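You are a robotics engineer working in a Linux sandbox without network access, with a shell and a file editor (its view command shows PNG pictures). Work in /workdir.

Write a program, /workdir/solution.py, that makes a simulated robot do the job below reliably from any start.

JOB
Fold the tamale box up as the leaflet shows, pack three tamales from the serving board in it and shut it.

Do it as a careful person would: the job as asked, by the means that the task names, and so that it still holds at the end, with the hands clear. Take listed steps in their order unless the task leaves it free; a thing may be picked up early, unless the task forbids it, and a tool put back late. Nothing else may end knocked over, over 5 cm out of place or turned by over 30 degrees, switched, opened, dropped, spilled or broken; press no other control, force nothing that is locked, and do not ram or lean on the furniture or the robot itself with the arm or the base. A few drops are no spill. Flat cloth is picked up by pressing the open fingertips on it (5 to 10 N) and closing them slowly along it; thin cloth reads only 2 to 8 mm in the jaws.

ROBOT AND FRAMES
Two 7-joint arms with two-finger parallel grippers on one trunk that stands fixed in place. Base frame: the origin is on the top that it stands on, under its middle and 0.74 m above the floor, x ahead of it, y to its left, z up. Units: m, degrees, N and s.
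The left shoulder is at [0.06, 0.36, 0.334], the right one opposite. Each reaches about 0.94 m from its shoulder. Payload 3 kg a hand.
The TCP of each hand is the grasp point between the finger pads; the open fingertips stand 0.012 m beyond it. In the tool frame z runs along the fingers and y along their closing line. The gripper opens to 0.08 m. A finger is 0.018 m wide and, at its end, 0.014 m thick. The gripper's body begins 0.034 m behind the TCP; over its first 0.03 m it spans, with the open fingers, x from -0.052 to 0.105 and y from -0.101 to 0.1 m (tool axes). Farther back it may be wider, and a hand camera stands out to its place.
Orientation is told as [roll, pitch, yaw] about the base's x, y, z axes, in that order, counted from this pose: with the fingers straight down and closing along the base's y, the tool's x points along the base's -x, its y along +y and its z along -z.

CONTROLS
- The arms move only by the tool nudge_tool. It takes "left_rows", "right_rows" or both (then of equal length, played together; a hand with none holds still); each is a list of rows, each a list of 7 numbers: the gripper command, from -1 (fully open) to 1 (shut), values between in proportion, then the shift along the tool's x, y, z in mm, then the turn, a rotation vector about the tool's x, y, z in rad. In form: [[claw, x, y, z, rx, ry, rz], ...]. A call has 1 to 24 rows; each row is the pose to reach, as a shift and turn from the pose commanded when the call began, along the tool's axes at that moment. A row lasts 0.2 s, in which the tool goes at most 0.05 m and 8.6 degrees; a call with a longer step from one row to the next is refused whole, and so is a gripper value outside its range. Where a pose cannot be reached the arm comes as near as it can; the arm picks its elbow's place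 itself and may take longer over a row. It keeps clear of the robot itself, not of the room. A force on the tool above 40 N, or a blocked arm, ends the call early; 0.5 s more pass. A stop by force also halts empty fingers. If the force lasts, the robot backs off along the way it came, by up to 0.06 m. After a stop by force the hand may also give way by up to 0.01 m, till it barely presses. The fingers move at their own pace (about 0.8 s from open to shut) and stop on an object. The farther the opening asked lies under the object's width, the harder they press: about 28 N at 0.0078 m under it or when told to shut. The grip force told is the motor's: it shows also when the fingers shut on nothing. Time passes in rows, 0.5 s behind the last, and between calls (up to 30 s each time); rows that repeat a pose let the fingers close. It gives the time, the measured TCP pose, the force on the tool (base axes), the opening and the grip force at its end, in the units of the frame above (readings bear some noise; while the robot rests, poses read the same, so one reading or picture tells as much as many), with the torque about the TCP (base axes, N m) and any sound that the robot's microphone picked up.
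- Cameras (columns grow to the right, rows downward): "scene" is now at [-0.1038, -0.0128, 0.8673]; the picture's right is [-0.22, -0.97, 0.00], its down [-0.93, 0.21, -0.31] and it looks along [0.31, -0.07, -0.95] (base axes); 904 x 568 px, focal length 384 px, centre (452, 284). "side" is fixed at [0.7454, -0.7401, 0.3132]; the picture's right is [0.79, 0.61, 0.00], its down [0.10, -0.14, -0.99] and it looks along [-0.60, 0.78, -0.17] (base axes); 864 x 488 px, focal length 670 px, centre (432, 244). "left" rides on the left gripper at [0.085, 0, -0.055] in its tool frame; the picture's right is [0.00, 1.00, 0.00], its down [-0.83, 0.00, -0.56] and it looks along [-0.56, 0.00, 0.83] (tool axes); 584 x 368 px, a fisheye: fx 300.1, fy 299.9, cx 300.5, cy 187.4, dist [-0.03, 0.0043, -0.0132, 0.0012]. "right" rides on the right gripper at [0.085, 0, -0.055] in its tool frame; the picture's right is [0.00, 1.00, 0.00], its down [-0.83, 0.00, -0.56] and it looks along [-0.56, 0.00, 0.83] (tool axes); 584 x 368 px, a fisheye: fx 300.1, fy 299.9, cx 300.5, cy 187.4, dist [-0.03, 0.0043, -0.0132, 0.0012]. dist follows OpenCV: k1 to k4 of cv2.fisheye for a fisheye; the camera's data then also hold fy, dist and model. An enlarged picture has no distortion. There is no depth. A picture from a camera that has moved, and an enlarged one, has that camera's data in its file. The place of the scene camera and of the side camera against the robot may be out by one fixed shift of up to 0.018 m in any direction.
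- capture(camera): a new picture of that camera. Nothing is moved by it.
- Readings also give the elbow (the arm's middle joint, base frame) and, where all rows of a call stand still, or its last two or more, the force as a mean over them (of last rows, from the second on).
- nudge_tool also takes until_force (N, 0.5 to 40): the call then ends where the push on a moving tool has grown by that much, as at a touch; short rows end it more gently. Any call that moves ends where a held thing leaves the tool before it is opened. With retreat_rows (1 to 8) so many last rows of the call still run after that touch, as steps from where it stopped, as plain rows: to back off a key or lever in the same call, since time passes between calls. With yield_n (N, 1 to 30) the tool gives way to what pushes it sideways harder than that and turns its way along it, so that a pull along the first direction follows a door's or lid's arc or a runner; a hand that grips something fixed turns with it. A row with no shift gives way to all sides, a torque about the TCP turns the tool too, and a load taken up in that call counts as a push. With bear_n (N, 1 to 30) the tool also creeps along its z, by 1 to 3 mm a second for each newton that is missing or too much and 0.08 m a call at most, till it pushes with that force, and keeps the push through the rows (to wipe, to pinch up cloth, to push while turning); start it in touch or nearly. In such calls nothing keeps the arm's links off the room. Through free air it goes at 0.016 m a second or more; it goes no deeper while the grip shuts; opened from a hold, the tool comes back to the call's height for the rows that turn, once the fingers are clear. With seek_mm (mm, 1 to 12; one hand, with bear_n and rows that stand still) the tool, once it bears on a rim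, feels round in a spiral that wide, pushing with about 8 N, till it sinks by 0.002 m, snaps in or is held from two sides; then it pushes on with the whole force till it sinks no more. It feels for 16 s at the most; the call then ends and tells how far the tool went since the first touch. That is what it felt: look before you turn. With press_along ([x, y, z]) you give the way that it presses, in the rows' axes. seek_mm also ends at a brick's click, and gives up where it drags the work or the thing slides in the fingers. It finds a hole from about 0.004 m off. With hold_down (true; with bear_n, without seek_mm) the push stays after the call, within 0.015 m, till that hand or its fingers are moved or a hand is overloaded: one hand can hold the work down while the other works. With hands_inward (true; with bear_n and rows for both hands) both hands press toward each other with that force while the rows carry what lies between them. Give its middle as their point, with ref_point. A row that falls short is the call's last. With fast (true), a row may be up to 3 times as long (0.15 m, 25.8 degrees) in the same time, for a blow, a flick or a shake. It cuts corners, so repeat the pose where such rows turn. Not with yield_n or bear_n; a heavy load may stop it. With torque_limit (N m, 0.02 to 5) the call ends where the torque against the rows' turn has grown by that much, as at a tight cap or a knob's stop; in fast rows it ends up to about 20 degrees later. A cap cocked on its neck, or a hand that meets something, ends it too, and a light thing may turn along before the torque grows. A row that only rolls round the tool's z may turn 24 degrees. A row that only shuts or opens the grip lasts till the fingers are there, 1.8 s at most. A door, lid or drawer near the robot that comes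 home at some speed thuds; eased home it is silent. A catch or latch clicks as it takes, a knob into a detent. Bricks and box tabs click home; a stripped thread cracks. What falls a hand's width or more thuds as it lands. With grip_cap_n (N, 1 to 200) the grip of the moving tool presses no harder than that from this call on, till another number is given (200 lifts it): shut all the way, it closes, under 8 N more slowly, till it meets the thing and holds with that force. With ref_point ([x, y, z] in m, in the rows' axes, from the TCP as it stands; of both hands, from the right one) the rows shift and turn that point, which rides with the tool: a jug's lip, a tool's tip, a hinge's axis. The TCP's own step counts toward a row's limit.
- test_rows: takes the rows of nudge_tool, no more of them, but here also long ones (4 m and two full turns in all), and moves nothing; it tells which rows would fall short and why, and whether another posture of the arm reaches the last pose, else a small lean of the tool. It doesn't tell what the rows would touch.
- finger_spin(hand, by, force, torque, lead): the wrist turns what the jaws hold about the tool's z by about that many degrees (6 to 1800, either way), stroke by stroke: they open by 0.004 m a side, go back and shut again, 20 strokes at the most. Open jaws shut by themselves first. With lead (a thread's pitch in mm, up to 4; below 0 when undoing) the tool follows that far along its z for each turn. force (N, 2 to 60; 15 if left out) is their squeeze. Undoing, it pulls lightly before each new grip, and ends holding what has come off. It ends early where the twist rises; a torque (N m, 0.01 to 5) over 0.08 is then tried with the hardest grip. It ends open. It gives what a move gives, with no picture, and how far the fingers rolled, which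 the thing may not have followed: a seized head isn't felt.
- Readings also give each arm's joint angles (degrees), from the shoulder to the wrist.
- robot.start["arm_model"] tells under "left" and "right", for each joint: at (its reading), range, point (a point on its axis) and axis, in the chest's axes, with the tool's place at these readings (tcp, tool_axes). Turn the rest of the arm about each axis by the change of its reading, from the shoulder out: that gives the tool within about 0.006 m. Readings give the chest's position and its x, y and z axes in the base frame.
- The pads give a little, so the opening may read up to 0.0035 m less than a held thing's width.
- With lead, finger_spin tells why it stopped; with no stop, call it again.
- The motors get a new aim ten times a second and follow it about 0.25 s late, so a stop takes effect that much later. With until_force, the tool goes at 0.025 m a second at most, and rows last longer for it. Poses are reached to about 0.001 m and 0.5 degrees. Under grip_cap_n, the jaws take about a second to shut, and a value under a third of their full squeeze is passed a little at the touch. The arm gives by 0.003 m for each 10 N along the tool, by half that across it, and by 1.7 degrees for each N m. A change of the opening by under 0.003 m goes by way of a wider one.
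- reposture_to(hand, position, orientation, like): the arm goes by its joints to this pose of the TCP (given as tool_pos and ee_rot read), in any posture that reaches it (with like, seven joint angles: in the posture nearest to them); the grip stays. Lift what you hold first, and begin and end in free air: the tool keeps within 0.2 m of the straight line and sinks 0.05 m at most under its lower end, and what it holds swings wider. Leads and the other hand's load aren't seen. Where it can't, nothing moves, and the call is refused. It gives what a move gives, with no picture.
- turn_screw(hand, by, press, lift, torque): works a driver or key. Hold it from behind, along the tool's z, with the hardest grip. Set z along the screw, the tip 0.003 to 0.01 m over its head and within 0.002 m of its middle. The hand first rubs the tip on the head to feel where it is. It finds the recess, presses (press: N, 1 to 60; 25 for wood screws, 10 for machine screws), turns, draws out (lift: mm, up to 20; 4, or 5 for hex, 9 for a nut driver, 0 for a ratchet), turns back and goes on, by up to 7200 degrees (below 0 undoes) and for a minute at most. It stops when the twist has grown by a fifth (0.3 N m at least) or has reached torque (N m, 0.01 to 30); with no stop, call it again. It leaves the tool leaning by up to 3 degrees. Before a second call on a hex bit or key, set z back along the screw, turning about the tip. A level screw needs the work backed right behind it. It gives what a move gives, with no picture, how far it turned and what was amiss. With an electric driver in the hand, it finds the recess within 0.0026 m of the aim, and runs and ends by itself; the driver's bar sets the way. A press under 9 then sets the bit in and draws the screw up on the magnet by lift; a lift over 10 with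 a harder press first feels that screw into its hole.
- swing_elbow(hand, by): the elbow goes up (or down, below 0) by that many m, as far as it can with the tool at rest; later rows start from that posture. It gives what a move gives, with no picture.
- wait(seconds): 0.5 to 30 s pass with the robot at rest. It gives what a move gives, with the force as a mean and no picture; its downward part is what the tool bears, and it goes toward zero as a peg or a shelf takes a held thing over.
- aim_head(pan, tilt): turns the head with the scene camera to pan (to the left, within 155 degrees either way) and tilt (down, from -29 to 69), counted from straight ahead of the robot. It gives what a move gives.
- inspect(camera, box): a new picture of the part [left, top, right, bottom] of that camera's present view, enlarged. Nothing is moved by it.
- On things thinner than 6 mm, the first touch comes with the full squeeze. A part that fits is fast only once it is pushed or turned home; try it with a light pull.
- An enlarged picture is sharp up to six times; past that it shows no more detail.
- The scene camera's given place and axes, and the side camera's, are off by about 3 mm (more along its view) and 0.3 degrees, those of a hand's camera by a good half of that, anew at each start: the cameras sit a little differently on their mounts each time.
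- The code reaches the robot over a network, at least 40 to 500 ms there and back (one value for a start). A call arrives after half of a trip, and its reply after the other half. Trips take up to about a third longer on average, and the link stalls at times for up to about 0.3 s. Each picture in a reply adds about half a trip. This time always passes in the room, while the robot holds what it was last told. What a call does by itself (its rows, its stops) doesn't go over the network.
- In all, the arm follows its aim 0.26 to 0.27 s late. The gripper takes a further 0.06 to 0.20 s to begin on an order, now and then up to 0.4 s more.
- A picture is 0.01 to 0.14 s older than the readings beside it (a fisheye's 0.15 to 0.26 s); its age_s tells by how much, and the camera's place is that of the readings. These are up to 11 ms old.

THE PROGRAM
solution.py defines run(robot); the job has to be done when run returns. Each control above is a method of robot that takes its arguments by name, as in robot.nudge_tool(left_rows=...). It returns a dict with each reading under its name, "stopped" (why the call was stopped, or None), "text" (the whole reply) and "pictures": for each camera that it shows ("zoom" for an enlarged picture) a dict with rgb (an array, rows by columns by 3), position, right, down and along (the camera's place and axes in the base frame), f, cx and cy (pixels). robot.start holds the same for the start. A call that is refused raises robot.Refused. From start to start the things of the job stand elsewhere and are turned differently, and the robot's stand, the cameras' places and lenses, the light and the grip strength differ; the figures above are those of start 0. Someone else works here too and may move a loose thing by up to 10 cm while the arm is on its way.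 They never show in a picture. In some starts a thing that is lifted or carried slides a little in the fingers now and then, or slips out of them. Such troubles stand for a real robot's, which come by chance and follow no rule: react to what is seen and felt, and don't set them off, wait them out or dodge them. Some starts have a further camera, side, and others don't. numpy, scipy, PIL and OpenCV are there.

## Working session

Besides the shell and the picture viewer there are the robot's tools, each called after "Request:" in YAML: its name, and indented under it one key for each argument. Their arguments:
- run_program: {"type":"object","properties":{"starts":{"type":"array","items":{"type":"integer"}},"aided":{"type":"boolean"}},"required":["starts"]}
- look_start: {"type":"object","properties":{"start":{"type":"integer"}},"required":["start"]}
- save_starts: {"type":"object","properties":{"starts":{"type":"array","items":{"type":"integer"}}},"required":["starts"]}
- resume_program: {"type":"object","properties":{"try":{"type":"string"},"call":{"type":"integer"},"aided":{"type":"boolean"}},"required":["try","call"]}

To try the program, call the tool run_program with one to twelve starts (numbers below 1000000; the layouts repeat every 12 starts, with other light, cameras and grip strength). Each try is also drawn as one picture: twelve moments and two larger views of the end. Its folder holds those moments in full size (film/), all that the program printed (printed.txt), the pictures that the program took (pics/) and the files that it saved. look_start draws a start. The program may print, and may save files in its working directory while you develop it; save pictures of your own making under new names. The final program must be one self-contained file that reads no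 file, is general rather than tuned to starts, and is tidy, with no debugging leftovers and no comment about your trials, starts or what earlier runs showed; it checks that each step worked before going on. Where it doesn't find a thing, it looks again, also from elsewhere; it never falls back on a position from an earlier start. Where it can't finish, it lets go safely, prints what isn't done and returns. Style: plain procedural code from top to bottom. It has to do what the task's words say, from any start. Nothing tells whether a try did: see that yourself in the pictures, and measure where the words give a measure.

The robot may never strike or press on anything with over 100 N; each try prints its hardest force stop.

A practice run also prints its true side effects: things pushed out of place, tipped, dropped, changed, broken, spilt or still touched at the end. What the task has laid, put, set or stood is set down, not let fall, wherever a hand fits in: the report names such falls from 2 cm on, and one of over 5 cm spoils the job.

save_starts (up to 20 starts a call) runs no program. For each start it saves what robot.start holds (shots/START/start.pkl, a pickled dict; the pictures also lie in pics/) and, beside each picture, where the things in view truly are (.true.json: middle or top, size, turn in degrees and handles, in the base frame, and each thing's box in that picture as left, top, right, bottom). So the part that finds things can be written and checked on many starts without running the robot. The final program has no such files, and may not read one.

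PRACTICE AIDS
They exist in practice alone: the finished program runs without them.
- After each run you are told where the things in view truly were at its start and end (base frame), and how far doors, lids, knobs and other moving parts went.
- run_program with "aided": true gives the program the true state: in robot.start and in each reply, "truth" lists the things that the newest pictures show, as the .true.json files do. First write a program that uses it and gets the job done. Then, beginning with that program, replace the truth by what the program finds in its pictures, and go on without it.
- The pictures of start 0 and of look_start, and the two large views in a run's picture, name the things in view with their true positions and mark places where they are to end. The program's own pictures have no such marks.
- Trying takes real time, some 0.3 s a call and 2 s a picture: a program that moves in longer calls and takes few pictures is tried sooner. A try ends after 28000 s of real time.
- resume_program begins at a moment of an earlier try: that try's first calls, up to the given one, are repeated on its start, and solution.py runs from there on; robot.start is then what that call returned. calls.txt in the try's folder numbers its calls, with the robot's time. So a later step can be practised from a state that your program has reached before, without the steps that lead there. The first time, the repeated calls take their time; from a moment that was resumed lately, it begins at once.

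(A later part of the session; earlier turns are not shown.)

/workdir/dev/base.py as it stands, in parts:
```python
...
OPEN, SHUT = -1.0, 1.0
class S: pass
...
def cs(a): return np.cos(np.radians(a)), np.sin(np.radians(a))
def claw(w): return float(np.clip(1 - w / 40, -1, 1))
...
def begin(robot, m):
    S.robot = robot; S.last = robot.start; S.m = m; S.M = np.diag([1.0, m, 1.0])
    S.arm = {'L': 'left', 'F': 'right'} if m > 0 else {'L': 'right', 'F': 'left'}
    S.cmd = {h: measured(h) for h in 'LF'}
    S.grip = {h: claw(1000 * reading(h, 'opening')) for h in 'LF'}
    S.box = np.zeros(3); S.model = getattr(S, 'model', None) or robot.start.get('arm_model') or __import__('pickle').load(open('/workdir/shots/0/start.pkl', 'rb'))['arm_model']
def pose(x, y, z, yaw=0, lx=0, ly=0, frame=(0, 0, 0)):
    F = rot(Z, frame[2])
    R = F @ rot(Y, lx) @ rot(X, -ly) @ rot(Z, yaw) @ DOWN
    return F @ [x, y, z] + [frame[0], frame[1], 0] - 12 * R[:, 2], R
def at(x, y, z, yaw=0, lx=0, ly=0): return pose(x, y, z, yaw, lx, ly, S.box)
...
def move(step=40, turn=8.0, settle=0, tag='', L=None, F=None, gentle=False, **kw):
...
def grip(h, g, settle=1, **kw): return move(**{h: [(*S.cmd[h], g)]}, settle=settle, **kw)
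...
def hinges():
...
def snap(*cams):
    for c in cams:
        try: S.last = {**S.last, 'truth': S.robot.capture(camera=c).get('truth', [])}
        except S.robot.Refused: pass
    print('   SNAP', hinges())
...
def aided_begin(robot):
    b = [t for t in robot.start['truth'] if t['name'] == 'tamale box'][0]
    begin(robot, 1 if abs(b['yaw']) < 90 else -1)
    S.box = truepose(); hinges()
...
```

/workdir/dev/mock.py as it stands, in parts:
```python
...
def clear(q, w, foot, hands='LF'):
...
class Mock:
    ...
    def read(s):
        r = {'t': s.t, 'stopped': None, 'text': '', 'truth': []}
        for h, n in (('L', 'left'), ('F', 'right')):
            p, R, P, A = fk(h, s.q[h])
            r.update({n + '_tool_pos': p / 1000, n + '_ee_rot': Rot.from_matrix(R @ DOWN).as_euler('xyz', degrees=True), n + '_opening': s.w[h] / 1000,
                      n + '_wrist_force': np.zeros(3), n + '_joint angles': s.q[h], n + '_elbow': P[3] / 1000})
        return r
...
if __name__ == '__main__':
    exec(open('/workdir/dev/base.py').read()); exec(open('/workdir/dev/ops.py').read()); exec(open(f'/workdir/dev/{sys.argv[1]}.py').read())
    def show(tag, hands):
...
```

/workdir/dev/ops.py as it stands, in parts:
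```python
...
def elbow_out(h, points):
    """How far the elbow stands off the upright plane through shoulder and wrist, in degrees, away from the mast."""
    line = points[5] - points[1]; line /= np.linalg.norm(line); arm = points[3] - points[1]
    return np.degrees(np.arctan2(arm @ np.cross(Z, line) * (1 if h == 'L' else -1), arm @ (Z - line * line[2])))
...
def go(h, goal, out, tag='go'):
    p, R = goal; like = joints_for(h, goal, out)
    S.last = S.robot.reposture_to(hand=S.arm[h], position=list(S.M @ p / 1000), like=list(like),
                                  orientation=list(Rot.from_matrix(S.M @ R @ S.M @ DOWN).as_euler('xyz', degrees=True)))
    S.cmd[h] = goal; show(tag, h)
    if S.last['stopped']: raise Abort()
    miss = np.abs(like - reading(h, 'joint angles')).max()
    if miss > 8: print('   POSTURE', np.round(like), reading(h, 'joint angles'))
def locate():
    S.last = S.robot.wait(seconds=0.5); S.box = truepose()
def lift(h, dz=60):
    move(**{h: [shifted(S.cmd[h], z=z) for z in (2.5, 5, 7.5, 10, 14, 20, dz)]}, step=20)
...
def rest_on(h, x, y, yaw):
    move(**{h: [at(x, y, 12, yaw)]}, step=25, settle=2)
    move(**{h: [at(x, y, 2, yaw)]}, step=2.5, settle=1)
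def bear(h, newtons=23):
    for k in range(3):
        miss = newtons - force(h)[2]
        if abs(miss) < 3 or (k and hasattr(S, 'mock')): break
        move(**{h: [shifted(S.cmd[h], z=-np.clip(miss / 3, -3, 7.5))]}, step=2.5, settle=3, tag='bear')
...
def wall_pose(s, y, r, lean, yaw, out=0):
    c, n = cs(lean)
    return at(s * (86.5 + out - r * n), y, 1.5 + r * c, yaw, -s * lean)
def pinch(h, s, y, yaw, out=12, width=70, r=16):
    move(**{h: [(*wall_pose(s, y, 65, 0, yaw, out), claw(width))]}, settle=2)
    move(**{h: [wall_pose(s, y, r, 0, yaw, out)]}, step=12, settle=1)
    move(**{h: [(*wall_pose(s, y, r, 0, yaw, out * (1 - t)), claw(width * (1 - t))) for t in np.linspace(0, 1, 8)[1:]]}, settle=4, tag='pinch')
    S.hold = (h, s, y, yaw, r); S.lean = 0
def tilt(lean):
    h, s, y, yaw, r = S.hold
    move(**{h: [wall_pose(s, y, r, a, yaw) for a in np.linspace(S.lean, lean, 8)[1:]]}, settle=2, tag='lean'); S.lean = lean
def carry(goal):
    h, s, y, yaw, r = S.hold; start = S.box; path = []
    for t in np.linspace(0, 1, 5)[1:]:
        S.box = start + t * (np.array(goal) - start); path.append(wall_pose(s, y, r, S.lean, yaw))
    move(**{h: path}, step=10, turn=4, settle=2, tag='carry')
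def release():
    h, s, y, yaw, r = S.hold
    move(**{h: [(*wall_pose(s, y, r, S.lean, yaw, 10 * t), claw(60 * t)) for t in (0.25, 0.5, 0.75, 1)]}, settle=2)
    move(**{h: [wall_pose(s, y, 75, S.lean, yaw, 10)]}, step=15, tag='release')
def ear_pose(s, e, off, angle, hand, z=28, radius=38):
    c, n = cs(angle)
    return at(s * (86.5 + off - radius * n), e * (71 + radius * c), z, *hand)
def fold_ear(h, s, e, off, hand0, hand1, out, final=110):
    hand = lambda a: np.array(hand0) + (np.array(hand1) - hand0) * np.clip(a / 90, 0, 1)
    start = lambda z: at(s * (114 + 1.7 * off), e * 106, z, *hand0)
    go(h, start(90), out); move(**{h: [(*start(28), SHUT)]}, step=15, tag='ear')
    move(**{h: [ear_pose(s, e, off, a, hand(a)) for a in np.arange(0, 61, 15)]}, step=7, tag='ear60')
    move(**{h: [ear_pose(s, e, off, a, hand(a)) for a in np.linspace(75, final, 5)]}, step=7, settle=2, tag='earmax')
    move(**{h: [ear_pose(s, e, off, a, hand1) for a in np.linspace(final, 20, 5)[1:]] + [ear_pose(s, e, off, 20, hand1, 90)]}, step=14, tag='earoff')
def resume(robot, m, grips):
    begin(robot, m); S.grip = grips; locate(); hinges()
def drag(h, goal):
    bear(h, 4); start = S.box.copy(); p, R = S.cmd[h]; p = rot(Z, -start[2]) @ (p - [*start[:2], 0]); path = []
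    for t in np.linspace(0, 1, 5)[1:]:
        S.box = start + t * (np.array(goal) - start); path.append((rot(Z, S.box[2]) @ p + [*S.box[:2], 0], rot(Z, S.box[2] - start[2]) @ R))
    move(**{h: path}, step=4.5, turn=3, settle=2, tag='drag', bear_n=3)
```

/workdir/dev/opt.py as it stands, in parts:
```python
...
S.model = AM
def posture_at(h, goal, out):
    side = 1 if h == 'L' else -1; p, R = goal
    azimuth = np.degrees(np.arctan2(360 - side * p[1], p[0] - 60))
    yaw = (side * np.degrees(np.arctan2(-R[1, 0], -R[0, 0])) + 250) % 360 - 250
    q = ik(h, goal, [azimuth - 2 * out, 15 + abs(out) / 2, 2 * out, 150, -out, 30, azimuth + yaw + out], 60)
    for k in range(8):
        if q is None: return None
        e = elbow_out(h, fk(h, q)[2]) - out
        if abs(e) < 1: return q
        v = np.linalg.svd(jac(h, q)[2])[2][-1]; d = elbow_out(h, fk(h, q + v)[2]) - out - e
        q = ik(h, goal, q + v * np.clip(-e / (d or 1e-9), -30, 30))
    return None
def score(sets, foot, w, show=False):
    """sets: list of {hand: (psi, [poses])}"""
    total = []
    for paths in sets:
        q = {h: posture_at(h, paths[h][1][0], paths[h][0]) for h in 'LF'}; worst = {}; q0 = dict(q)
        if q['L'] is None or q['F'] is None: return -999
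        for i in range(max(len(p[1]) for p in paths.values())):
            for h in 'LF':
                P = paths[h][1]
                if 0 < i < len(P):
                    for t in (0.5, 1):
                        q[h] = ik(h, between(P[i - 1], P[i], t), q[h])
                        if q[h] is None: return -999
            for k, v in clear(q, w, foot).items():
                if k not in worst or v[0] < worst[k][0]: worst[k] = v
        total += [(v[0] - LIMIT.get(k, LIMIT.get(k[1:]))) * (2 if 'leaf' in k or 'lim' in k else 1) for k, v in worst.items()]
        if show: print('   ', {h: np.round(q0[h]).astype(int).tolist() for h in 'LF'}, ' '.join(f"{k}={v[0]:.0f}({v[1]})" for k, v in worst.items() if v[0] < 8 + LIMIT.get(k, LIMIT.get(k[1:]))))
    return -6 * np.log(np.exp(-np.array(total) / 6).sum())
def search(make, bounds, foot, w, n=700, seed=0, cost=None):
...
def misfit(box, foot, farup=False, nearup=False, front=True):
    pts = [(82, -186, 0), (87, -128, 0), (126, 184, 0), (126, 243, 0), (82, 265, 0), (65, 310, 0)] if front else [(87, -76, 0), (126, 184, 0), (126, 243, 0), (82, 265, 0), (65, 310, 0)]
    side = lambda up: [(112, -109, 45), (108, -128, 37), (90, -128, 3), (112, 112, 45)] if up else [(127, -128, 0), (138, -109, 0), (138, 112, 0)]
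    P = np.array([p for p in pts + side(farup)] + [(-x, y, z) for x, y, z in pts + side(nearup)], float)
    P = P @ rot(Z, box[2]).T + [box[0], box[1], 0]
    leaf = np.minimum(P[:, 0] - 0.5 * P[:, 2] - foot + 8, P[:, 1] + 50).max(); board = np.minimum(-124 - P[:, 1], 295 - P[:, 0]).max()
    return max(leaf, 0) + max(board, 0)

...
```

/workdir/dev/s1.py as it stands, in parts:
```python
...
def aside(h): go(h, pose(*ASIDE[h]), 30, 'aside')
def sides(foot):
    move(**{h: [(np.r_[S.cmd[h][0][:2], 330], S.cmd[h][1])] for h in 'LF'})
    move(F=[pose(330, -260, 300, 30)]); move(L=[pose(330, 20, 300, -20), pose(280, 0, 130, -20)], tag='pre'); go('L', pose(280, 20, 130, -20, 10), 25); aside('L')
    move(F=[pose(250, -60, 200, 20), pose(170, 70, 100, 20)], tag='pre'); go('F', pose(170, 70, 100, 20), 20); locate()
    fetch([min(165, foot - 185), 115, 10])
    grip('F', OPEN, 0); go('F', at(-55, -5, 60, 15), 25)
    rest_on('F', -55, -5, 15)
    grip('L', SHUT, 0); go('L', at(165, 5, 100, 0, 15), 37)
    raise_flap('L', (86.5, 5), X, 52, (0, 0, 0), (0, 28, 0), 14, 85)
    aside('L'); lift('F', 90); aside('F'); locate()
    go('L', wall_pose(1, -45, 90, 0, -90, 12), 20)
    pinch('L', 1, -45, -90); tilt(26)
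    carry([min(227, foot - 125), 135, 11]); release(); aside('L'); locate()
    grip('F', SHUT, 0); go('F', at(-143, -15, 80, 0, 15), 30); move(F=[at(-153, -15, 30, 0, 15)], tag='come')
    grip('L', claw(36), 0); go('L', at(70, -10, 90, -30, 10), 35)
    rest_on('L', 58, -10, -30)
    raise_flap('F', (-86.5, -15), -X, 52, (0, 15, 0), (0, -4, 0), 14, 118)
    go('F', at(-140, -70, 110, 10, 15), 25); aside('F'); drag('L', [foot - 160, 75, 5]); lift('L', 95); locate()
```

```bash
cd /workdir; export OMP_NUM_THREADS=1; cat >> dev/opt.py <<'E'
def earpath(s, e, h0, h1, off=13, final=110):
    h0 = np.array(h0, float); h1 = np.array(h1, float)
    return [at(s * (114 + 1.7 * off), e * 106, z, *h0) for z in (90, 28)] + [ear_pose(s, e, off, a, h0 + (h1 - h0) * min(1, a / 90), 36) for a in (10, 60, final)] + [ear_pose(s, e, off, 20, h1, 90)]
E
cat > /tmp/o5.py <<'E'
import sys; sys.path.insert(0,'/workdir/dev')
exec(open('/workdir/dev/opt.py').read())
foot=float(sys.argv[1]); kind=sys.argv[2]
def make(v):
    S.box=np.array([v['cx'],v['cy'],v['yaw']]); hands=((v['a'],v['lx0'],v['ly']),(v['a'],v['lx1'],v['ly']))
    if kind=='a': return [{'L':(v['sH'],[wall_pose(1,v['hy'],25,v['lean'],-90)]),'F':(v['sP'],earpath(-1,1,*hands))}]
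    return [{'F':(v['sH'],[at(v['hx'],v['hy'],3,v['hyaw'])]),'L':(v['sP'],earpath(-1 if kind=='b' else 1,1,*hands))}]
B=dict(cx=(foot-200,foot-105),cy=(55,150),yaw=(-20,40),sH=(0,50),sP=(0,50),lx0=(-18,20),lx1=(-18,18),ly=(-15,15))
B.update(dict(hy=(-55,0),lean=(-10,20),a=(-20,130)) if kind=='a' else dict(hx=(-30,30),hy=(-150,-90),hyaw=(30,130),a=(-180,0)))
search(make,B,foot,{'F':0,'L':3} if kind=='a' else {'F':80,'L':0},n=700,cost=lambda v:2*misfit([v['cx'],v['cy'],v['yaw']],foot,True,True)+abs(v['lx0']-v['lx1'])/10)
E
(timeout 280 python3 /tmp/o5.py 350 a > /tmp/a.txt & timeout 280 python3 /tmp/o5.py 350 b > /tmp/b.txt; wait;  timeout 250 python3 /tmp/o5.py 350 c > /tmp/c.txt ); cat /tmp/a.txt /tmp/b.txt /tmp/c.txt
```

```text
foot 350.0 score -8 {'cx': 181, 'cy': 143, 'yaw': 18, 'sH': 42, 'sP': 49, 'lx0': 3, 'lx1': -18, 'ly': -11, 'hy': -33, 'lean': -4, 'a': 99}
    {'L': [-47, 44, 67, 160, -86, 38, 27], 'F': [24, 54, 67, 125, -72, 43, 20]} arms=43(hand/hand) Lleaf=15(hand) Llim=14(j4) Fpole=42(wrist/)
foot 350.0 score -16 {'cx': 182, 'cy': 79, 'yaw': 27, 'sH': 50, 'sP': 7, 'lx0': 2, 'lx1': -8, 'ly': -15, 'hx': 19, 'hy': -150, 'hyaw': 43, 'a': -114}
    {'L': [123, -14, -31, 174, 4, 30, 4], 'F': [-26, 55, 63, 148, -91, 47, 45]} Lpole=34(wrist/) Llim=-0(j4)
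foot 350.0 score 2 {'cx': 189, 'cy': 66, 'yaw': -3, 'sH': 35, 'sP': 1, 'lx0': -18, 'lx1': 16, 'ly': -15, 'hx': 28, 'hy': -150, 'hyaw': 66, 'a': -43}
    {'L': [50, -3, -12, 164, -63, 26, 53], 'F': [-18, 39, 57, 158, -93, 32, 61]} Llim=10(j4)
```

```bash
cd /workdir; export OMP_NUM_THREADS=1; python3 - <<'E'
s=open('dev/s1.py').read()
s=s.replace("drag('L', [foot - 160, 75, 5]); ","")
open('dev/s1.py','w').write(s)
s=open('dev/ops.py').read()
s=s[:s.index('def ear_pose')]+'''def ear_pose(s, e, off, angle, hand, z=28, radius=38):
    c, n = cs(angle)
    return at(s * (86.5 + off - radius * n), e * (71 + radius * c), z, *hand)
def fold_ear(h, s, e, off, hand0, hand1, out, final=110):
    hand = lambda a: np.array(hand0) + (np.array(hand1) - hand0) * np.clip(a / 90, 0, 1)
    arc = lambda a: ear_pose(s, e, off, a, hand(a), 28 + min(a, 60) / 7.5)
    start = lambda z: at(s * (114 + 1.7 * off), e * 106, z, *hand0)
    grip(h, SHUT, 0); go(h, start(90), out); move(**{h: [start(28)]}, step=15)
    move(**{h: [arc(a) for a in np.arange(0, 61, 15)]}, step=7, tag='ear60')
    move(**{h: [arc(a) for a in np.linspace(75, final, 5)]}, step=7, settle=2, tag='earmax')
    move(**{h: [arc(a) for a in np.linspace(final, 20, 5)[1:]] + [ear_pose(s, e, off, 20, hand(20), 95)]}, step=14, tag='earoff')
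def resume(robot, m, grips):
    begin(robot, m); S.grip = grips; locate(); hinges()
'''
open('dev/ops.py','w').write(s)
E
cat > dev/s2.py <<'E'
def ears(foot):
    grip('L', OPEN, 0); go('L', wall_pose(1, -35, 85, 5, -90, 8), 30)
    pinch('L', 1, -35, -90, out=8, width=60, r=22)
    carry([foot - 169, 143, 18]); tilt(-4)
    go('F', at(-110, -20, 110, 60), 30)
    fold_ear('F', -1, 1, 13, (99, 3, -11), (99, -15, -11), 47)
    go('F', at(-110, -20, 110, 60), 30); aside('F')
    carry([foot - 165, 68, -3]); release(); locate()
    go('L', at(110, 60, 95, -60, 0, -10), 15)
    grip('F', OPEN, 0); go('F', at(28, -150, 80, 66), 35); rest_on('F', 28, -150, 66); bear('F')
    fold_ear('L', 1, 1, 13, (-43, -15, -15), (-43, 10, -15), 5)
    lift('F', 80); locate()
    grip('L', OPEN, 0); go('L', wall_pose(1, 48, 95, 5, -90, 8), 20)
    pinch('L', 1, 48, -90, out=8, width=50, r=24); tilt(7)
    carry([foot - 130, 80, 12])
    fold_ear('F', -1, -1, 13, (90, 20, 0), (90, 0, 0), 20)
    go('F', at(20, -100, 110, 90, -10, -5), 20)
    carry([foot - 194, 78, -5]); tilt(-8)
    fold_ear('F', 1, -1, 4, (88, 0, -20), (88, -15, -20), 40)
    go('F', at(40, -100, 110, 60, -10, -5), 15)
    tilt(0); carry([foot - 142, 118, 17])
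E
cat > dev/m.py <<'E'
def main(robot):
    aided_begin(robot); S.allow = 0; foot = getattr(S, 'foot', 370)
    sides(foot); print('EARS'); ears(foot)
    snap('side')
E
cat > dev/e28.py <<'E'
def main(robot):
    resume(robot, -1, {'L': claw(36), 'F': SHUT}); foot = 370
    lift('L', 95); locate()
    ears(foot); snap('side')
E
cat dev/s1.py dev/s2.py dev/m.py > dev/x.py; python3 dev/mock.py x 370 | cut -c1-200 | sed -n '/EARS/,$p'; cat dev/base.py dev/ops.py dev/x.py dev/e28.py > solution.py
```

```text
EARS
         t=173 L[326,119,79] q[-48,34,75,156,-70,35,11] !! Lleaf=9(hand)
         t=175 L[326,119,36] q[-36,38,61,153,-81,33,19] !! Lleaf=-10(hand)
pinch    t=178 L[319,117,36] q[-36,38,61,154,-82,33,20] !! Lleaf=-9(hand)
carry    t=180 L[294,136,36] q[-38,35,61,158,-85,30,30] !! Lleaf=3(hand)
go       t=187 F[103,90,122] q[5,31,74,143,-52,40,43] !! arms=39(hand/hand)
         t=188 F[103,90,122] q[5,31,74,143,-52,40,43] !! arms=39(hand/hand)
go       t=192 F[40,200,102] q[22,53,66,126,-70,41,17] !! arms=35(hand/hand)
ear60    t=198 F[109,205,48] q[27,51,54,123,-86,38,24] !! arms=41(wrist/wrist)
earmax   t=200 F[120,175,47] q[27,46,53,128,-94,38,32] !! arms=39(hand/hand)
earoff   t=204 F[86,216,107] q[21,51,65,123,-70,41,13] !! arms=30(wrist/hand)
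go       t=208 F[103,90,122] q[5,31,74,143,-52,40,43] !! arms=25(wrist/hand)
aside    t=212 F[282,-150,182] q[-92,36,124,165,-30,50,33] !! arms=39(hand/hand)
carry    t=215 L[292,28,35] q[-22,47,62,145,-74,41,10] !! Lleaf=11(hand)
         t=217 L[302,28,35] q[-23,48,62,144,-74,41,8] !! Lleaf=5(hand)
release  t=219 L[306,28,88] q[-31,44,74,146,-64,45,3] !! Lleaf=10(hand)
go       t=228 F[225,-83,92] q[-44,35,86,163,-71,37,44] !! Fself=35(strip/l2)
   wander [ -4.  42. -41.]
   wander [ -3.  68. -56.]
         t=262 L[302,111,37] q[-23,27,52,156,-74,22,5] !! Lleaf=11(hand)
lean     t=296 L[271,118,37] q[-28,29,57,159,-61,24,-8] !! arms=45(l7/hand)
```

```bash
cd /workdir; export OMP_NUM_THREADS=1; python3 - <<'E'
s=open('dev/ops.py').read()
i=s.index('def pinch'); j=s.index('def tilt')
s=s[:i]+'''def pinch(h, s, y, yaw, psi, lean=0, out=8, width=64, r=20):
    grip(h, claw(width), 0); go(h, wall_pose(s, y, 88, lean, yaw, out), psi)
    move(**{h: [wall_pose(s, y, r, lean, yaw, out)]}, step=14, settle=1)
    move(**{h: [(*wall_pose(s, y, r, lean, yaw, out * (1 - t)), claw(width * (1 - t))) for t in np.linspace(0, 1, 8)[1:]]}, step=10, settle=4, tag='pinch')
    S.hold = (h, s, y, yaw, r); S.lean = lean
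'''+s[j:]
s=s.replace("wall_pose(s, y, 75, S.lean, yaw, 10)]}, step=15","wall_pose(s, y, 85, S.lean, yaw, 10)]}, step=15")
open('dev/ops.py','w').write(s)
s=open('dev/s1.py').read()
s=s.replace("    go('L', wall_pose(1, -45, 90, 0, -90, 12), 20)\n    pinch('L', 1, -45, -90)","    pinch('L', 1, -45, -90, 20, 0, 14, 72, 16)")
open('dev/s1.py','w').write(s)
s=open('dev/s2.py').read()
s=s.replace("""    grip('L', OPEN, 0); go('L', wall_pose(1, -35, 85, 5, -90, 8), 30)
    pinch('L', 1, -35, -90, out=8, width=60, r=22)
    carry([foot - 169, 143, 18]); tilt(-4)
    go('F', at(-110, -20, 110, 60), 30)""","""    pinch('L', 1, -38, -90, 40, 14, 4, 76, 22)
    carry([foot - 169, 143, 18]); tilt(-4)
    go('F', at(-125, -10, 110, 80), 40)""").replace("    go('F', at(-110, -20, 110, 60), 30); aside('F')","    go('F', at(-125, -10, 110, 80), 40); aside('F')")
s=s.replace("""    grip('L', OPEN, 0); go('L', wall_pose(1, 48, 95, 5, -90, 8), 20)
    pinch('L', 1, 48, -90, out=8, width=50, r=24); tilt(7)""","    pinch('L', 1, 48, -90, 20, 7, 6, 60, 24)").replace("carry([foot - 165, 68, -3])","carry([foot - 172, 68, -3])")
open('dev/s2.py','w').write(s)
s=open('dev/ops.py').read()
s=s.replace("[ear_pose(s, e, off, 20, hand(20), 95)]}","[ear_pose(s, e, off, -20, hand0, 40), start(95)]}")
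open('dev/ops.py','w').write(s)
E
cat dev/s1.py dev/s2.py dev/m.py > dev/x.py; python3 dev/mock.py x 370 | cut -c1-200 | sed -n '/EARS/,$p'; cat dev/base.py dev/ops.py dev/x.py dev/e28.py > solution.py
```

```text
EARS
go       t=172 L[299,110,99] q[-52,40,88,161,-88,49,33] !! Lself=33(strip/l2)
   wander [38. 20. 24.]
go       t=186 F[85,95,122] q[5,41,77,141,-61,47,30] !! arms=34(hand/hand)
         t=187 F[85,95,122] q[5,41,77,141,-61,47,30] !! arms=42(hand/hand)
go       t=191 F[40,200,102] q[22,53,66,126,-70,41,17] !! arms=42(hand/hand)
ear60    t=196 F[109,205,48] q[27,51,54,123,-86,38,24] !! arms=43(hand/hand)
earmax   t=199 F[120,175,47] q[27,46,53,128,-94,38,32] !! arms=39(hand/hand)
earoff   t=203 F[40,200,107] q[22,52,66,126,-69,41,17] !! arms=40(hand/hand)
go       t=207 F[85,95,122] q[5,41,77,141,-61,47,30] !! arms=42(hand/hand)
   wander [38. 20. 24.]
aside    t=211 F[282,-150,182] q[-92,36,124,165,-30,50,33] !! arms=34(hand/hand)
         t=217 L[295,25,35] q[-27,57,67,144,-80,50,12] !! Lleaf=11(hand)
go       t=228 F[218,-83,92] q[-44,35,86,164,-71,37,45] !! Fself=32(strip/l2)
   wander [ -6.  42. -43.]
         t=253 F[218,-83,86] q[-42,31,84,164,-70,33,45] !! Fself=33(strip/l2)
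   wander [-10.  60. -59.]
go       t=258 L[281,112,101] q[-57,20,93,165,-69,25,6] !! Lself=30(strip/l2)
         t=260 L[289,111,37] q[-23,27,54,157,-91,24,24] !! Lself=33(strip/l2)
         t=268 F[218,-83,86] q[-42,31,84,164,-70,33,45] !! Fself=33(strip/l2)
go       t=272 F[133,-51,101] q[-32,20,94,164,-8,30,-30] !! Fself=33(strip/l2)
```

Request:
resume_program:
  try: "044_start7"
  call: 66
  aided: true

```text
start 7: the program crashed; ended at 157 s after 5 calls; force stops 1, the hardest at 40 N; side effects: none; picture: runs/047_start7/film.png
truly, at the start (base frame, m): tamale box middle [0.139, -0.133, 0.002], turned 174.0 degrees; tamale middle [0.146, 0.195, 0.022], turned -180.0 degrees; tamale box inside top [0.139, -0.135, 0.003], turned 174.0 degrees; tamale middle [0.228, 0.195, 0.022], turned -175.0 degrees; tamale middle [0.064, 0.195, 0.022], turned 175.0 degrees; box leaflet middle [0.466, -0.182, 0.133], turned -87.0 degrees; door lever middle [0.772, 0.612, 0.281], turned to -0.0 degrees (shut 0.0, open 40.0); tamale box left front ear middle [0.261, -0.045, 0.002], turned to -0.0 degrees (shut 90.0, open 0.0); serving board middle [0.146, 0.195, 0.006], turned -90.0 degrees; tamale box left side middle [0.252, -0.144, 0.002], turned to -0.0 degrees (shut 90.0, open 0.0)
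truly, at the end (base frame, m): tamale box middle [0.21, -0.132, 0.002], turned 171.0 degrees; tamale middle [0.146, 0.195, 0.022], turned -180.0 degrees; tamale box inside top [0.21, -0.134, 0.003], turned 171.0 degrees; tamale middle [0.228, 0.195, 0.022], turned -175.0 degrees; tamale middle [0.064, 0.195, 0.022], turned 175.0 degrees; tamale box left side middle [0.308, -0.147, 0.025], turned to 62.6 degrees (shut 90.0, open 0.0); tamale box left front ear middle [0.323, -0.048, 0.025], turned to 0.0 degrees (shut 90.0, open 0.0); tamale box left back ear middle [0.293, -0.246, 0.025], turned to 0.0 degrees (shut 90.0, open 0.0); tamale box front wall middle [0.225, -0.033, 0.002], turned to 0.1 degrees (shut 90.0, open 0.0); tamale box back wall middle [0.195, -0.232, 0.002], turned to 0.0 degrees (shut 90.0, open 0.0); tamale box wall top middle [0.23, -0.003, 0.002], turned to 0.4 degrees (shut 90.0, open 0.0); tamale box right side middle [0.111, -0.117, 0.025], turned to 59.5 degrees (shut 90.0, open 0.0); tamale box inner wall middle [0.234, 0.026, 0.002], turned to -0.0 degrees (shut 90.0, open 0.0); box leaflet middle [0.466, -0.182, 0.133], turned -87.0 degrees; tamale box right front ear middle [0.126, -0.018, 0.024], turned to 0.1 degrees (shut 90.0, open 0.0); tamale box right back ear middle [0.096, -0.216, 0.024], turned to 0.0 degrees (shut 90.0, open 0.0)
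truly, parts that move: door lever turns from 0 (shut) to 40 (open) degrees: -0 at the start, -0 to -0 on the way, -0 at the end; tamale box left front ear turns from 90 (shut) to 0 (open) degrees: -0 at the start, -0 to -0 on the way, 0 at the end; tamale box left side turns from 90 (shut) to 0 (open) degrees: -0 at the start, -0 to 62.8 on the way, 62.6 at the end; tamale box front wall turns from 90 (shut) to 0 (open) degrees: 0.1 at the start, 0.1 to 0.1 on the way, 0.1 at the end; tamale box left back ear turns from 90 (shut) to 0 (open) degrees: 0 at the start, 0 to 0 on the way, 0 at the end; tamale box back wall turns from 90 (shut) to 0 (open) degrees: 0 at the start, 0 to 0 on the way, 0 at the end; tamale box wall top turns from 90 (shut) to 0 (open) degrees: 0.4 at the start, 0.4 to 0.4 on the way, 0.4 at the end; tamale box inner wall turns from 90 (shut) to 0 (open) degrees: -0 at the start, -0 to -0 on the way, -0 at the end
Traceback (most recent call last):
  File "solution.py", line 136, in run
    try: main(robot)
         ~~~~^^^^^^^
  File "solution.py", line 307, in main
    ears(foot); snap('side')
    ~~~~^^^^^^
  File "solution.py", line 282, in ears
    pinch('L', 1, -38, -90, 40, 14, 4, 76, 22)
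    ~~~~~^^^^^^^^^^^^^^^^^^^^^^^^^^^^^^^^^^^^^
  File "solution.py", line 233, in pinch
    grip(h, claw(width), 0); go(h, wall_pose(s, y, 88, lean, yaw, out), psi)
                             ~~^^^^^^^^^^^^^^^^^^^^^^^^^^^^^^^^^^^^^^^^^^^^^
  File "solution.py", line 159, in go
    S.last = S.robot.reposture_to(hand=S.arm[h], position=list(S.M @ p / 1000), like=list(like),
             ~~~~~~~~~~~~~~~~~~~~^^^^^^^^^^^^^^^^^^^^^^^^^^^^^^^^^^^^^^^^^^^^^^^^^^^^^^^^^^^^^^^
Refused: it found no way there; nothing moved
```

```bash
cd /workdir; export OMP_NUM_THREADS=1; cat > /tmp/gen.py <<'E'
import sys; sys.path.insert(0,'/workdir/dev')
exec(open('/workdir/dev/opt.py').read())
rng=np.random.default_rng(1); out=[]
qF=posture_at('F',pose(330,-260,300,30),0); safe={'L':(300,40,130,-30,5,0,25),'F':(170,70,130,20,0,0,20)}
def q_of(h,v): return posture_at(h,pose(*v[:6]),v[6])
def ev(h,v,qo):
    q=q_of(h,v)
    if q is None: return None
    q0=q_of(h,safe[h]); o='F' if h=='L' else 'L'
    cl=[clear({h:q0+t*(q-q0),o:qo},{'L':0,'F':0},900,h) for t in (0.5,0.75,1)]
    return {k:round(min(c[n][0] for c in cl)) for k,n in (('self',h+'self'),('pole',h+'pole'),('lim',h+'lim'),('arms','arms'))}, q
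def collect(h,key,lo,hi,n,sample,qo):
    got=[]; edges=np.linspace(lo,hi,n+1); need=set(range(n))
    for k in range(6000):
        v=[int(x) for x in sample()]; r=ev(h,v,qo)
        if not r: continue
        c=r[0]; i=np.searchsorted(edges,c[key])-1
        if i in need and all(c[m]>{'self':52,'pole':60,'lim':9,'arms':75}[m] for m in c if m!=key): need.discard(i); got.append((c[key],v))
        if not need: break
    return sorted(got)
U=rng.uniform
A=collect('L','self',10,58,14,lambda:(U(250,330),U(60,190),U(100,130),U(-110,0),U(-15,15),U(-10,10),U(10,50)),qF)
qL=q_of('L',(335,190,270,-20,15,0,30))
B=collect('F','pole',15,65,12,lambda:(U(50,150),U(0,200),U(100,130),U(0,100),U(-10,15),U(-10,10),U(10,50)),qL)
qL2=q_of('L',(320,80,130,-90,0,0,25))
C=collect('F','arms',15,75,12,lambda:(U(130,240),U(-40,160),U(100,130),U(0,100),U(-15,15),U(-10,10),U(10,40)),qL2)
open('/workdir/dev/e29.py','w').write(f'''A={A}
B={B}
C={C}
def probe(h, items, safe, name):
    res = []
    for c, v in items:
        try:
            go(h, pose(*v[:6]), v[6], ''); res.append(f'{{c}}:ok'); go(h, pose(*safe[:6]), safe[6], '')
        except S.robot.Refused as e: res.append(f'{{c}}:NO')
    print(name, *res)
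def main(robot):
    aided_begin(robot); S.allow = 5
    move(F=[pose(330, -260, 300, 30)]); move(L=[pose(330, 20, 300, -20), pose(280, 0, 130, -20)]); go('L', pose(300,40,130,-30,5), 25, '')
    probe('L', A, {safe['L']}, 'self')
    go('L', pose(335,190,270,-20,15), 30, '')
    move(F=[pose(250, -60, 200, 20), pose(170, 70, 130, 20)]); go('F', pose(170, 70, 130, 20), 20, '')
    probe('F', B, {safe['F']}, 'pole')
    go('F', pose(130, 90, 130, 20), 25, ''); go('L', pose(320,80,130,-90), 25, '')
    probe('F', C, (130,90,130,20,0,0,25), 'arms')
''')
print(len(A),len(B),len(C))
E
time python3 /tmp/gen.py; cat dev/base.py dev/ops.py dev/e29.py > solution.py
```

```text
Traceback (most recent call last):
  File "/tmp/gen.py", line 22, in <module>
    A=collect('L','self',10,58,14,lambda:(U(250,330),U(60,190),U(100,130),U(-110,0),U(-15,15),U(-10,10),U(10,50)),qF)
  File "/tmp/gen.py", line 15, in collect
    v=[int(x) for x in sample()]; r=ev(h,v,qo)
                                    ~~^^^^^^^^
  File "/tmp/gen.py", line 10, in ev
    cl=[clear({h:q0+t*(q-q0),o:qo},{'L':0,'F':0},900,h) for t in (0.5,0.75,1)]
                       ~^~~
TypeError: unsupported operand type(s) for -: 'float' and 'NoneType'

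real	0m0.800s
user	0m0.639s
sys	0m0.106s
cat: dev/e29.py: No such file or directory
```

Request:
run_program:
  starts: [0]
  aided: true

```text
start 0: the program crashed; ended at 0 s after 0 calls; force stops 0; side effects: none; picture: runs/048_start0/film.png
truly, at the start (base frame, m): tamale box middle [0.153, 0.098, 0.002], turned -8.0 degrees; tamale middle [0.072, -0.195, 0.022], turned 5.0 degrees; tamale box inside top [0.153, 0.1, 0.003], turned -8.0 degrees; tamale middle [0.154, -0.195, 0.022], turned 0.0 degrees; tamale middle [0.236, -0.195, 0.022], turned -5.0 degrees; tamale box right side middle [0.265, 0.083, 0.002], turned to -0.0 degrees (shut 90.0, open 0.0); tamale box right back ear middle [0.278, 0.182, 0.002], turned to 0.0 degrees (shut 90.0, open 0.0)
truly, at the end (base frame, m): tamale box middle [0.153, 0.098, 0.002], turned -8.0 degrees; tamale middle [0.072, -0.195, 0.022], turned 5.0 degrees; tamale box inside top [0.153, 0.1, 0.003], turned -8.0 degrees; tamale middle [0.154, -0.195, 0.022], turned 0.0 degrees; tamale middle [0.236, -0.195, 0.022], turned -5.0 degrees; tamale box right side middle [0.265, 0.083, 0.002], turned to -0.0 degrees (shut 90.0, open 0.0); tamale box right back ear middle [0.278, 0.182, 0.002], turned to 0.0 degrees (shut 90.0, open 0.0)
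truly, parts that move: tamale box right side turns from 90 (shut) to 0 (open) degrees: -0 at the start, -0 to -0 on the way, -0 at the end; tamale box right back ear turns from 90 (shut) to 0 (open) degrees: 0 at the start, 0 to 0 on the way, 0 at the end
Traceback (most recent call last):
  File "solution.py", line 136, in run
    try: main(robot)
         ^^^^
NameError: name 'main' is not defined. Did you mean: 'min'?
```

```bash
cd /workdir; export OMP_NUM_THREADS=1; python3 - <<'E'
s=open('dev/opt.py').read()
i=s.index('def posture_at'); j=s.index('def score')
s=s[:i]+'''def posture_at(h, goal, out):
    side = 1 if h == 'L' else -1; p, R = goal
    azimuth = np.degrees(np.arctan2(360 - side * p[1], p[0] - 60))
    yaw = (side * np.degrees(np.arctan2(-R[1, 0], -R[0, 0])) + 250) % 360 - 250
    q = np.array([azimuth - 2 * out, 15 + abs(out) / 2, 2 * out, 150, -out, 30, azimuth + yaw + out], float)
    for k in range(40):
        a, B, P, A = fk(h, q); psi = elbow_out(h, P)
        e = np.r_[(p - a) / 1000, Rot.from_matrix(R @ B.T).as_rotvec(), np.radians(out - psi)]
        if np.linalg.norm(e) < 3e-4: return q
        g = []
        for i in range(7):
            Q = P.copy(); Q[i + 1:] += 1e-4 * np.cross(A[i], P[i + 1:] - P[i]); g.append(np.radians(elbow_out(h, Q) - psi) / 1e-4 if i < 4 else 0)
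        J = np.vstack([np.cross(A, a - P).T / 1000, A.T, g]); d = J.T @ np.linalg.solve(J @ J.T + 1e-5 * np.eye(7), e)
        q += np.degrees(d * min(1, 0.35 / np.abs(d).max()))
    return None
'''+s[j:]
open('dev/opt.py','w').write(s)
E
time python3 /tmp/gen.py && cat dev/base.py dev/ops.py dev/e29.py > solution.py
```

```text
10 12 5
real	4m50.904s
user	4m29.540s
sys	0m0.373s
```

Request:
run_program:
  starts: [0]
  aided: true

```text
start 0: the program ran to its end; ended at 106 s after 55 calls; force stops 0; side effects: none; picture: runs/049_start0/film.png
truly, at the start (base frame, m): tamale box middle [0.153, 0.098, 0.002], turned -8.0 degrees; tamale middle [0.072, -0.195, 0.022], turned 5.0 degrees; tamale box inside top [0.153, 0.1, 0.003], turned -8.0 degrees; tamale middle [0.154, -0.195, 0.022], turned 0.0 degrees; tamale middle [0.236, -0.195, 0.022], turned -5.0 degrees; tamale box right side middle [0.265, 0.083, 0.002], turned to -0.0 degrees (shut 90.0, open 0.0); tamale box right back ear middle [0.278, 0.182, 0.002], turned to 0.0 degrees (shut 90.0, open 0.0)
truly, at the end (base frame, m): tamale box middle [0.153, 0.098, 0.002], turned -8.0 degrees; tamale middle [0.072, -0.195, 0.022], turned 5.0 degrees; tamale box inside top [0.153, 0.1, 0.003], turned -8.0 degrees; tamale middle [0.154, -0.195, 0.022], turned 0.0 degrees; tamale middle [0.236, -0.195, 0.022], turned -5.0 degrees; tamale box right side middle [0.265, 0.083, 0.002], turned to -0.0 degrees (shut 90.0, open 0.0); tamale box front wall middle [0.139, -0.002, 0.002], turned to -0.0 degrees (shut 90.0, open 0.0); tamale box left side middle [0.041, 0.114, 0.002], turned to -0.0 degrees (shut 90.0, open 0.0); tamale box right back ear middle [0.278, 0.182, 0.002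], turned to 0.0 degrees (shut 90.0, open 0.0); tamale box back wall middle [0.166, 0.198, 0.002], turned to -0.0 degrees (shut 90.0, open 0.0); tamale box right front ear middle [0.251, -0.016, 0.002], turned to -0.0 degrees (shut 90.0, open 0.0); tamale box wall top middle [0.135, -0.031, 0.002], turned to -0.0 degrees (shut 90.0, open 0.0); tamale box left front ear middle [0.027, 0.014, 0.002], turned to -0.0 degrees (shut 90.0, open 0.0); tamale box left back ear middle [0.054, 0.213, 0.002], turned to 0.0 degrees (shut 90.0, open 0.0); tamale box inner wall middle [0.131, -0.06, 0.002], turned to -0.0 degrees (shut 90.0, open 0.0); tamale box right lid wing middle [0.281, 0.282, 0.002], turned to 0.0 degrees (shut 90.0, open 0.0)
truly, parts that move: tamale box right side turns from 90 (shut) to 0 (open) degrees: -0 at the start, -0 to -0 on the way, -0 at the end; tamale box right back ear turns from 90 (shut) to 0 (open) degrees: 0 at the start, 0 to 0 on the way, 0 at the end; tamale box right front ear turns from 90 (shut) to 0 (open) degrees: -0 at the start, -0 to -0 on the way, -0 at the end; tamale box inner wall turns from 90 (shut) to 0 (open) degrees: -0 at the start, -0 to -0 on the way, -0 at the end; tamale box wall top turns from 90 (shut) to 0 (open) degrees: -0 at the start, -0 to -0 on the way, -0 at the end; tamale box front wall turns from 90 (shut) to 0 (open) degrees: -0 at the start, -0 to -0 on the way, -0 at the end; tamale box back wall turns from 90 (shut) to 0 (open) degrees: -0 at the start, -0 to -0 on the way, -0 at the end; tamale box left front ear turns from 90 (shut) to 0 (open) degrees: -0 at the start, -0 to -0 on the way, -0 at the end
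self 27:NO 29:NO 33:NO 36:NO 39:NO 41:NO 47:ok 50:ok 53:ok 56:ok
pole 19:ok 22:ok 26:ok 31:ok 33:ok 39:ok 41:ok 47:ok 51:ok 56:ok 57:ok 62:ok
arms 17:NO 23:ok 27:ok 31:ok 37:ok
```

```bash
cd /workdir; export OMP_NUM_THREADS=1; sed -i "s/^LIMIT = .*/LIMIT = {'arms': 35, 'pole': 28, 'self': 48, 'leaf': 12, 'lim': 6}/" dev/mock.py
cat > /tmp/o5.py <<'E'
import sys; sys.path.insert(0,'/workdir/dev')
exec(open('/workdir/dev/opt.py').read())
foot=float(sys.argv[1]); kind=sys.argv[2]
def P(x,y,z,w,lx,ly,yaw=0):
    p,R=at(x,y,z,yaw,lx,ly); return p-R[:,1]*(w/2+7),R
def make(v):
    S.box=np.array([v['cx'],v['cy'],v['yaw']])
    if kind=='roll':
        x=v['xr']; path=[P(x,-200,60,0,0,0),P(x,-200,1,0,0,0),P(x,-160,78,0,v['lx']/2,v['ly']/3),P(x,-85,95,0,v['lx'],v['ly']),P(x,-33,55,40,v['lx'],v['ly']),P(x,-42,25,40,v['lx'],v['ly']/2),P(x,-58,20,10,v['lx'],0)]
        return [{'L':(v['sH'],[wall_pose(1,50,22,0,-90)]),'F':(v['sP'],path)}]
    hands=((v['a'],v['lx0'],v['ly']),(v['a'],v['lx1'],v['ly']))
    if kind=='nb': return [{'L':(v['sH'],[wall_pose(1,v['hy'],22,v['lean'],-90)]),'F':(v['sP'],earpath(-1,1,*hands))}]
    if kind in('nf','ff'): return [{'L':(v['sH'],[wall_pose(1,50,22,v['lean'],-90)]),'F':(v['sP'],earpath(-1 if kind=='nf' else 1,-1,*hands,13 if kind=='nf' else 2))}]
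    F=(v['sH'],[at(v['hx'],v['hy'],z,v['hyaw']) for z in (70,3)])
    return [{'F':F,'L':(v['sP'],earpath(1,1,*hands))},{'F':F,'L':(v['sQ'],[wall_pose(1,50,r,v['lean'],-90,6) for r in (88,22)])}]
B=dict(cx=(foot-210,foot-105),cy=(55,160),yaw=(-20,40),sH=(0,50),sP=(-10,50))
if kind=='roll': B.update(xr=(-64,47),lx=(-20,5),ly=(-28,0))
else: B.update(lx0=(-18,20),lx1=(-18,18),ly=(-15,15),lean=(-10,20))
B.update({'nb':dict(hy=(-55,0),a=(-20,130)),'nf':dict(a=(-20,130)),'ff':dict(a=(-20,130)),'fb':dict(hx=(-30,30),hy=(-150,-90),hyaw=(30,130),a=(-180,0),sQ=(0,40)),'roll':{}}[kind])
def cost(v):
    c=2*misfit([v['cx'],v['cy'],v['yaw']],foot,True,True)
    return c+(2*max(0,-122-(v['cy']+v['xr']*cs(v['yaw'])[1]-216*cs(v['yaw'])[0])) if kind=='roll' else abs(v['lx0']-v['lx1'])/10)
print(kind,end=' '); search(make,B,foot,{'F':80,'L':30} if kind=='fb' else {'F':0,'L':3},n=900,cost=cost)
E
time ( (for k in nb fb; do python3 /tmp/o5.py 350 $k; done > /tmp/a.txt) & (for k in nf ff roll; do python3 /tmp/o5.py 350 $k; done > /tmp/b.txt); wait); cat /tmp/a.txt /tmp/b.txt
```

```text
nb foot 350.0 score -1 {'cx': 169, 'cy': 114, 'yaw': 31, 'sH': 24, 'sP': 50, 'lx0': 5, 'lx1': -7, 'ly': -14, 'lean': -9, 'hy': -49, 'a': 98}
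    {'L': [-26, 29, 52, 160, -66, 17, 29], 'F': [15, 54, 70, 137, -76, 37, 14]} Lleaf=16(hand) Fpole=34(hand/)
fb foot 350.0 score -4 {'cx': 148, 'cy': 112, 'yaw': -18, 'sH': 44, 'sP': -3, 'lx0': 12, 'lx1': 18, 'ly': -10, 'lean': -10, 'hx': 20, 'hy': -131, 'hyaw': 61, 'a': 0, 'sQ': 23}
    {'L': [-6, -4, 45, 162, -4, 35, 24], 'F': [-18, 45, 79, 158, -78, 45, 86]} arms=42(hand/hand) Llim=7(j4)
    {'L': [-59, 23, 94, 164, -39, 34, -36], 'F': [-18, 45, 79, 158, -78, 45, 86]} Llim=10(j4)
nf foot 350.0 score 11 {'cx': 225, 'cy': 144, 'yaw': 7, 'sH': 0, 'sP': 2, 'lx0': 20, 'lx1': 18, 'ly': -15, 'lean': 16, 'a': 44}
    {'L': [26, 12, 0, 160, -125, 10, 67], 'F': [54, 3, 28, 157, 67, 23, -30]} Llim=14(j4)
ff foot 350.0 score 7 {'cx': 183, 'cy': 114, 'yaw': -6, 'sH': 0, 'sP': 22, 'lx0': -17, 'lx1': -18, 'ly': -15, 'lean': 9, 'a': 102}
    {'L': [30, 14, 0, 159, -108, 4, 43], 'F': [-22, 24, 69, 152, -103, 25, 41]} 
roll foot 350.0 score -7 {'cx': 209, 'cy': 152, 'yaw': 17, 'sH': 6, 'sP': 8, 'xr': -62, 'lx': -7, 'ly': -5}
    {'L': [-14, 13, 25, 168, -87, 6, 23], 'F': [-6, 9, 59, 165, -38, 13, 73]} arms=43(hand/hand) Lself=47(strip/l3) Lleaf=18(hand) Llim=6(j4) Flim=9(j4)
real	3m8.470s
user	5m18.418s
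sys	0m1.466s
```

```bash
cd /workdir; export OMP_NUM_THREADS=1; cat > dev/s2.py <<'E'
def ears(foot):
    pinch('L', 1, -45, -90, 20, 12, 4, 76, 22)
    carry([foot - 181, 116, 28]); tilt(-8)
    go('F', at(-125, -10, 110, 80, 5, -5), 40)
    fold_ear('F', -1, 1, 13, (95, 5, -13), (95, -7, -13), 48)
    go('F', at(-125, -10, 110, 80, 5, -5), 40); aside('F')
    carry([foot - 198, 110, -16]); release(); locate()
    go('L', at(130, 40, 100, -45, 10, -10), 10)
    grip('F', OPEN, 0); go('F', at(20, -131, 80, 61), 30); rest_on('F', 20, -131, 61); bear('F')
    fold_ear('L', 1, 1, 13, (0, 12, -10), (0, 16, -10), 10)
    lift('F', 80); locate()
    pinch('L', 1, 48, -90, 12, -5, 6, 56, 22); tilt(14)
    carry([foot - 128, 138, 7])
    fold_ear('F', -1, -1, 13, (44, 18, -13), (44, 15, -13), 10)
    go('F', at(20, -130, 110, 90, -10, -10), 15)
    carry([foot - 170, 114, -6]); tilt(3)
    fold_ear('F', 1, -1, 0, (100, -15, -15), (100, -17, -15), 22)
    go('F', at(40, -110, 110, 60, -10, -5), 12)
    tilt(0); carry([foot - 142, 145, 16])
E
cat dev/s1.py dev/s2.py dev/m.py > dev/x.py; python3 dev/mock.py x 370 | cut -c1-200 
```

```text
   wander [-18.  23. -51.]
push     t=59 L[305,145,13] q[-24,31,45,156,-86,22,113] !! Llim=6(j7)
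back     t=76 L[300,144,89] q[-59,22,85,165,-53,25,87] !! Lself=45(strip/l2)
aside    t=80 L[338,190,282] q[-106,39,136,152,-17,71,27] !! Lself=45(strip/l2)
   wander [  4.  -1. -78.]
up       t=152 F[150,105,41] q[38,29,35,138,-54,25,108] !! arms=33(hand/hand)
         t=167 L[286,136,101] q[-66,21,96,167,-55,26,63] !! Lself=35(strip/l2)
EARS
         t=168 L[286,136,101] q[-66,21,96,167,-55,26,63] !! Lself=38(strip/l2)
go       t=172 L[304,104,99] q[-49,20,86,161,-74,30,26] !! Lself=38(strip/l2)
   wander [31. 22. 16.]
go       t=186 F[85,48,122] q[-8,40,82,151,-59,39,16] !! arms=30(hand/hand) Fpole=9(hand/)
         t=188 F[85,48,122] q[-8,40,82,151,-59,39,16] !! Fpole=9(hand/)
go       t=192 F[21,144,102] q[15,52,69,136,-72,37,15] !! Fpole=9(hand/)
go       t=208 F[85,48,122] q[-8,40,82,151,-59,39,16] !! Fpole=9(hand/)
   wander [31. 22. 16.]
aside    t=212 F[282,-150,182] q[-92,36,124,165,-30,50,33] !! arms=30(hand/hand) Fpole=9(hand/)
carry    t=323 L[298,215,36] q[21,11,-5,169,-58,-1,0] !! Llim=5(j4)
```

```bash
cd /workdir; export OMP_NUM_THREADS=1; sed -i "s/go('F', at(-125, -10, 110, 80, 5, -5), 40)/go('F', pose(105, 115, 110, 85, 5, -5), 35)/g" dev/s2.py; sed -i "s/lift('L', 95); locate()/lift('L', 25); move(L=[at(65, -35, 95, -45, 12)]); locate()/" dev/s1.py dev/e28.py; sed -i "s/carry(\[foot - 142, 145, 16\])/carry([foot - 146, 138, 16])/" dev/s2.py
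cat dev/s1.py dev/s2.py dev/m.py > dev/x.py; python3 dev/mock.py x 370 | cut -c1-200 | tail -n +7;  cat dev/base.py dev/ops.py dev/x.py dev/e28.py > solution.py
```

```text
EARS
go       t=173 L[304,104,99] q[-49,20,86,161,-74,30,26] !! Lself=46(strip/l2)
   wander [38. 18. 21.]
go       t=187 F[106,114,122] q[5,37,72,141,-55,36,35] !! arms=10(hand/hand)
         t=188 F[106,114,122] q[5,37,72,141,-55,36,35] !! arms=17(hand/hand)
go       t=192 F[21,144,102] q[15,52,69,136,-72,37,15] !! arms=17(hand/hand)
go       t=208 F[106,114,122] q[5,37,72,141,-55,36,35] !! arms=17(hand/hand)
   wander [38. 18. 21.]
aside    t=212 F[282,-150,182] q[-92,36,124,165,-30,50,33] !! arms=10(hand/hand)
carry    t=324 L[294,208,36] q[23,11,-5,169,-57,-1,1] !! Llim=5(j4)
```

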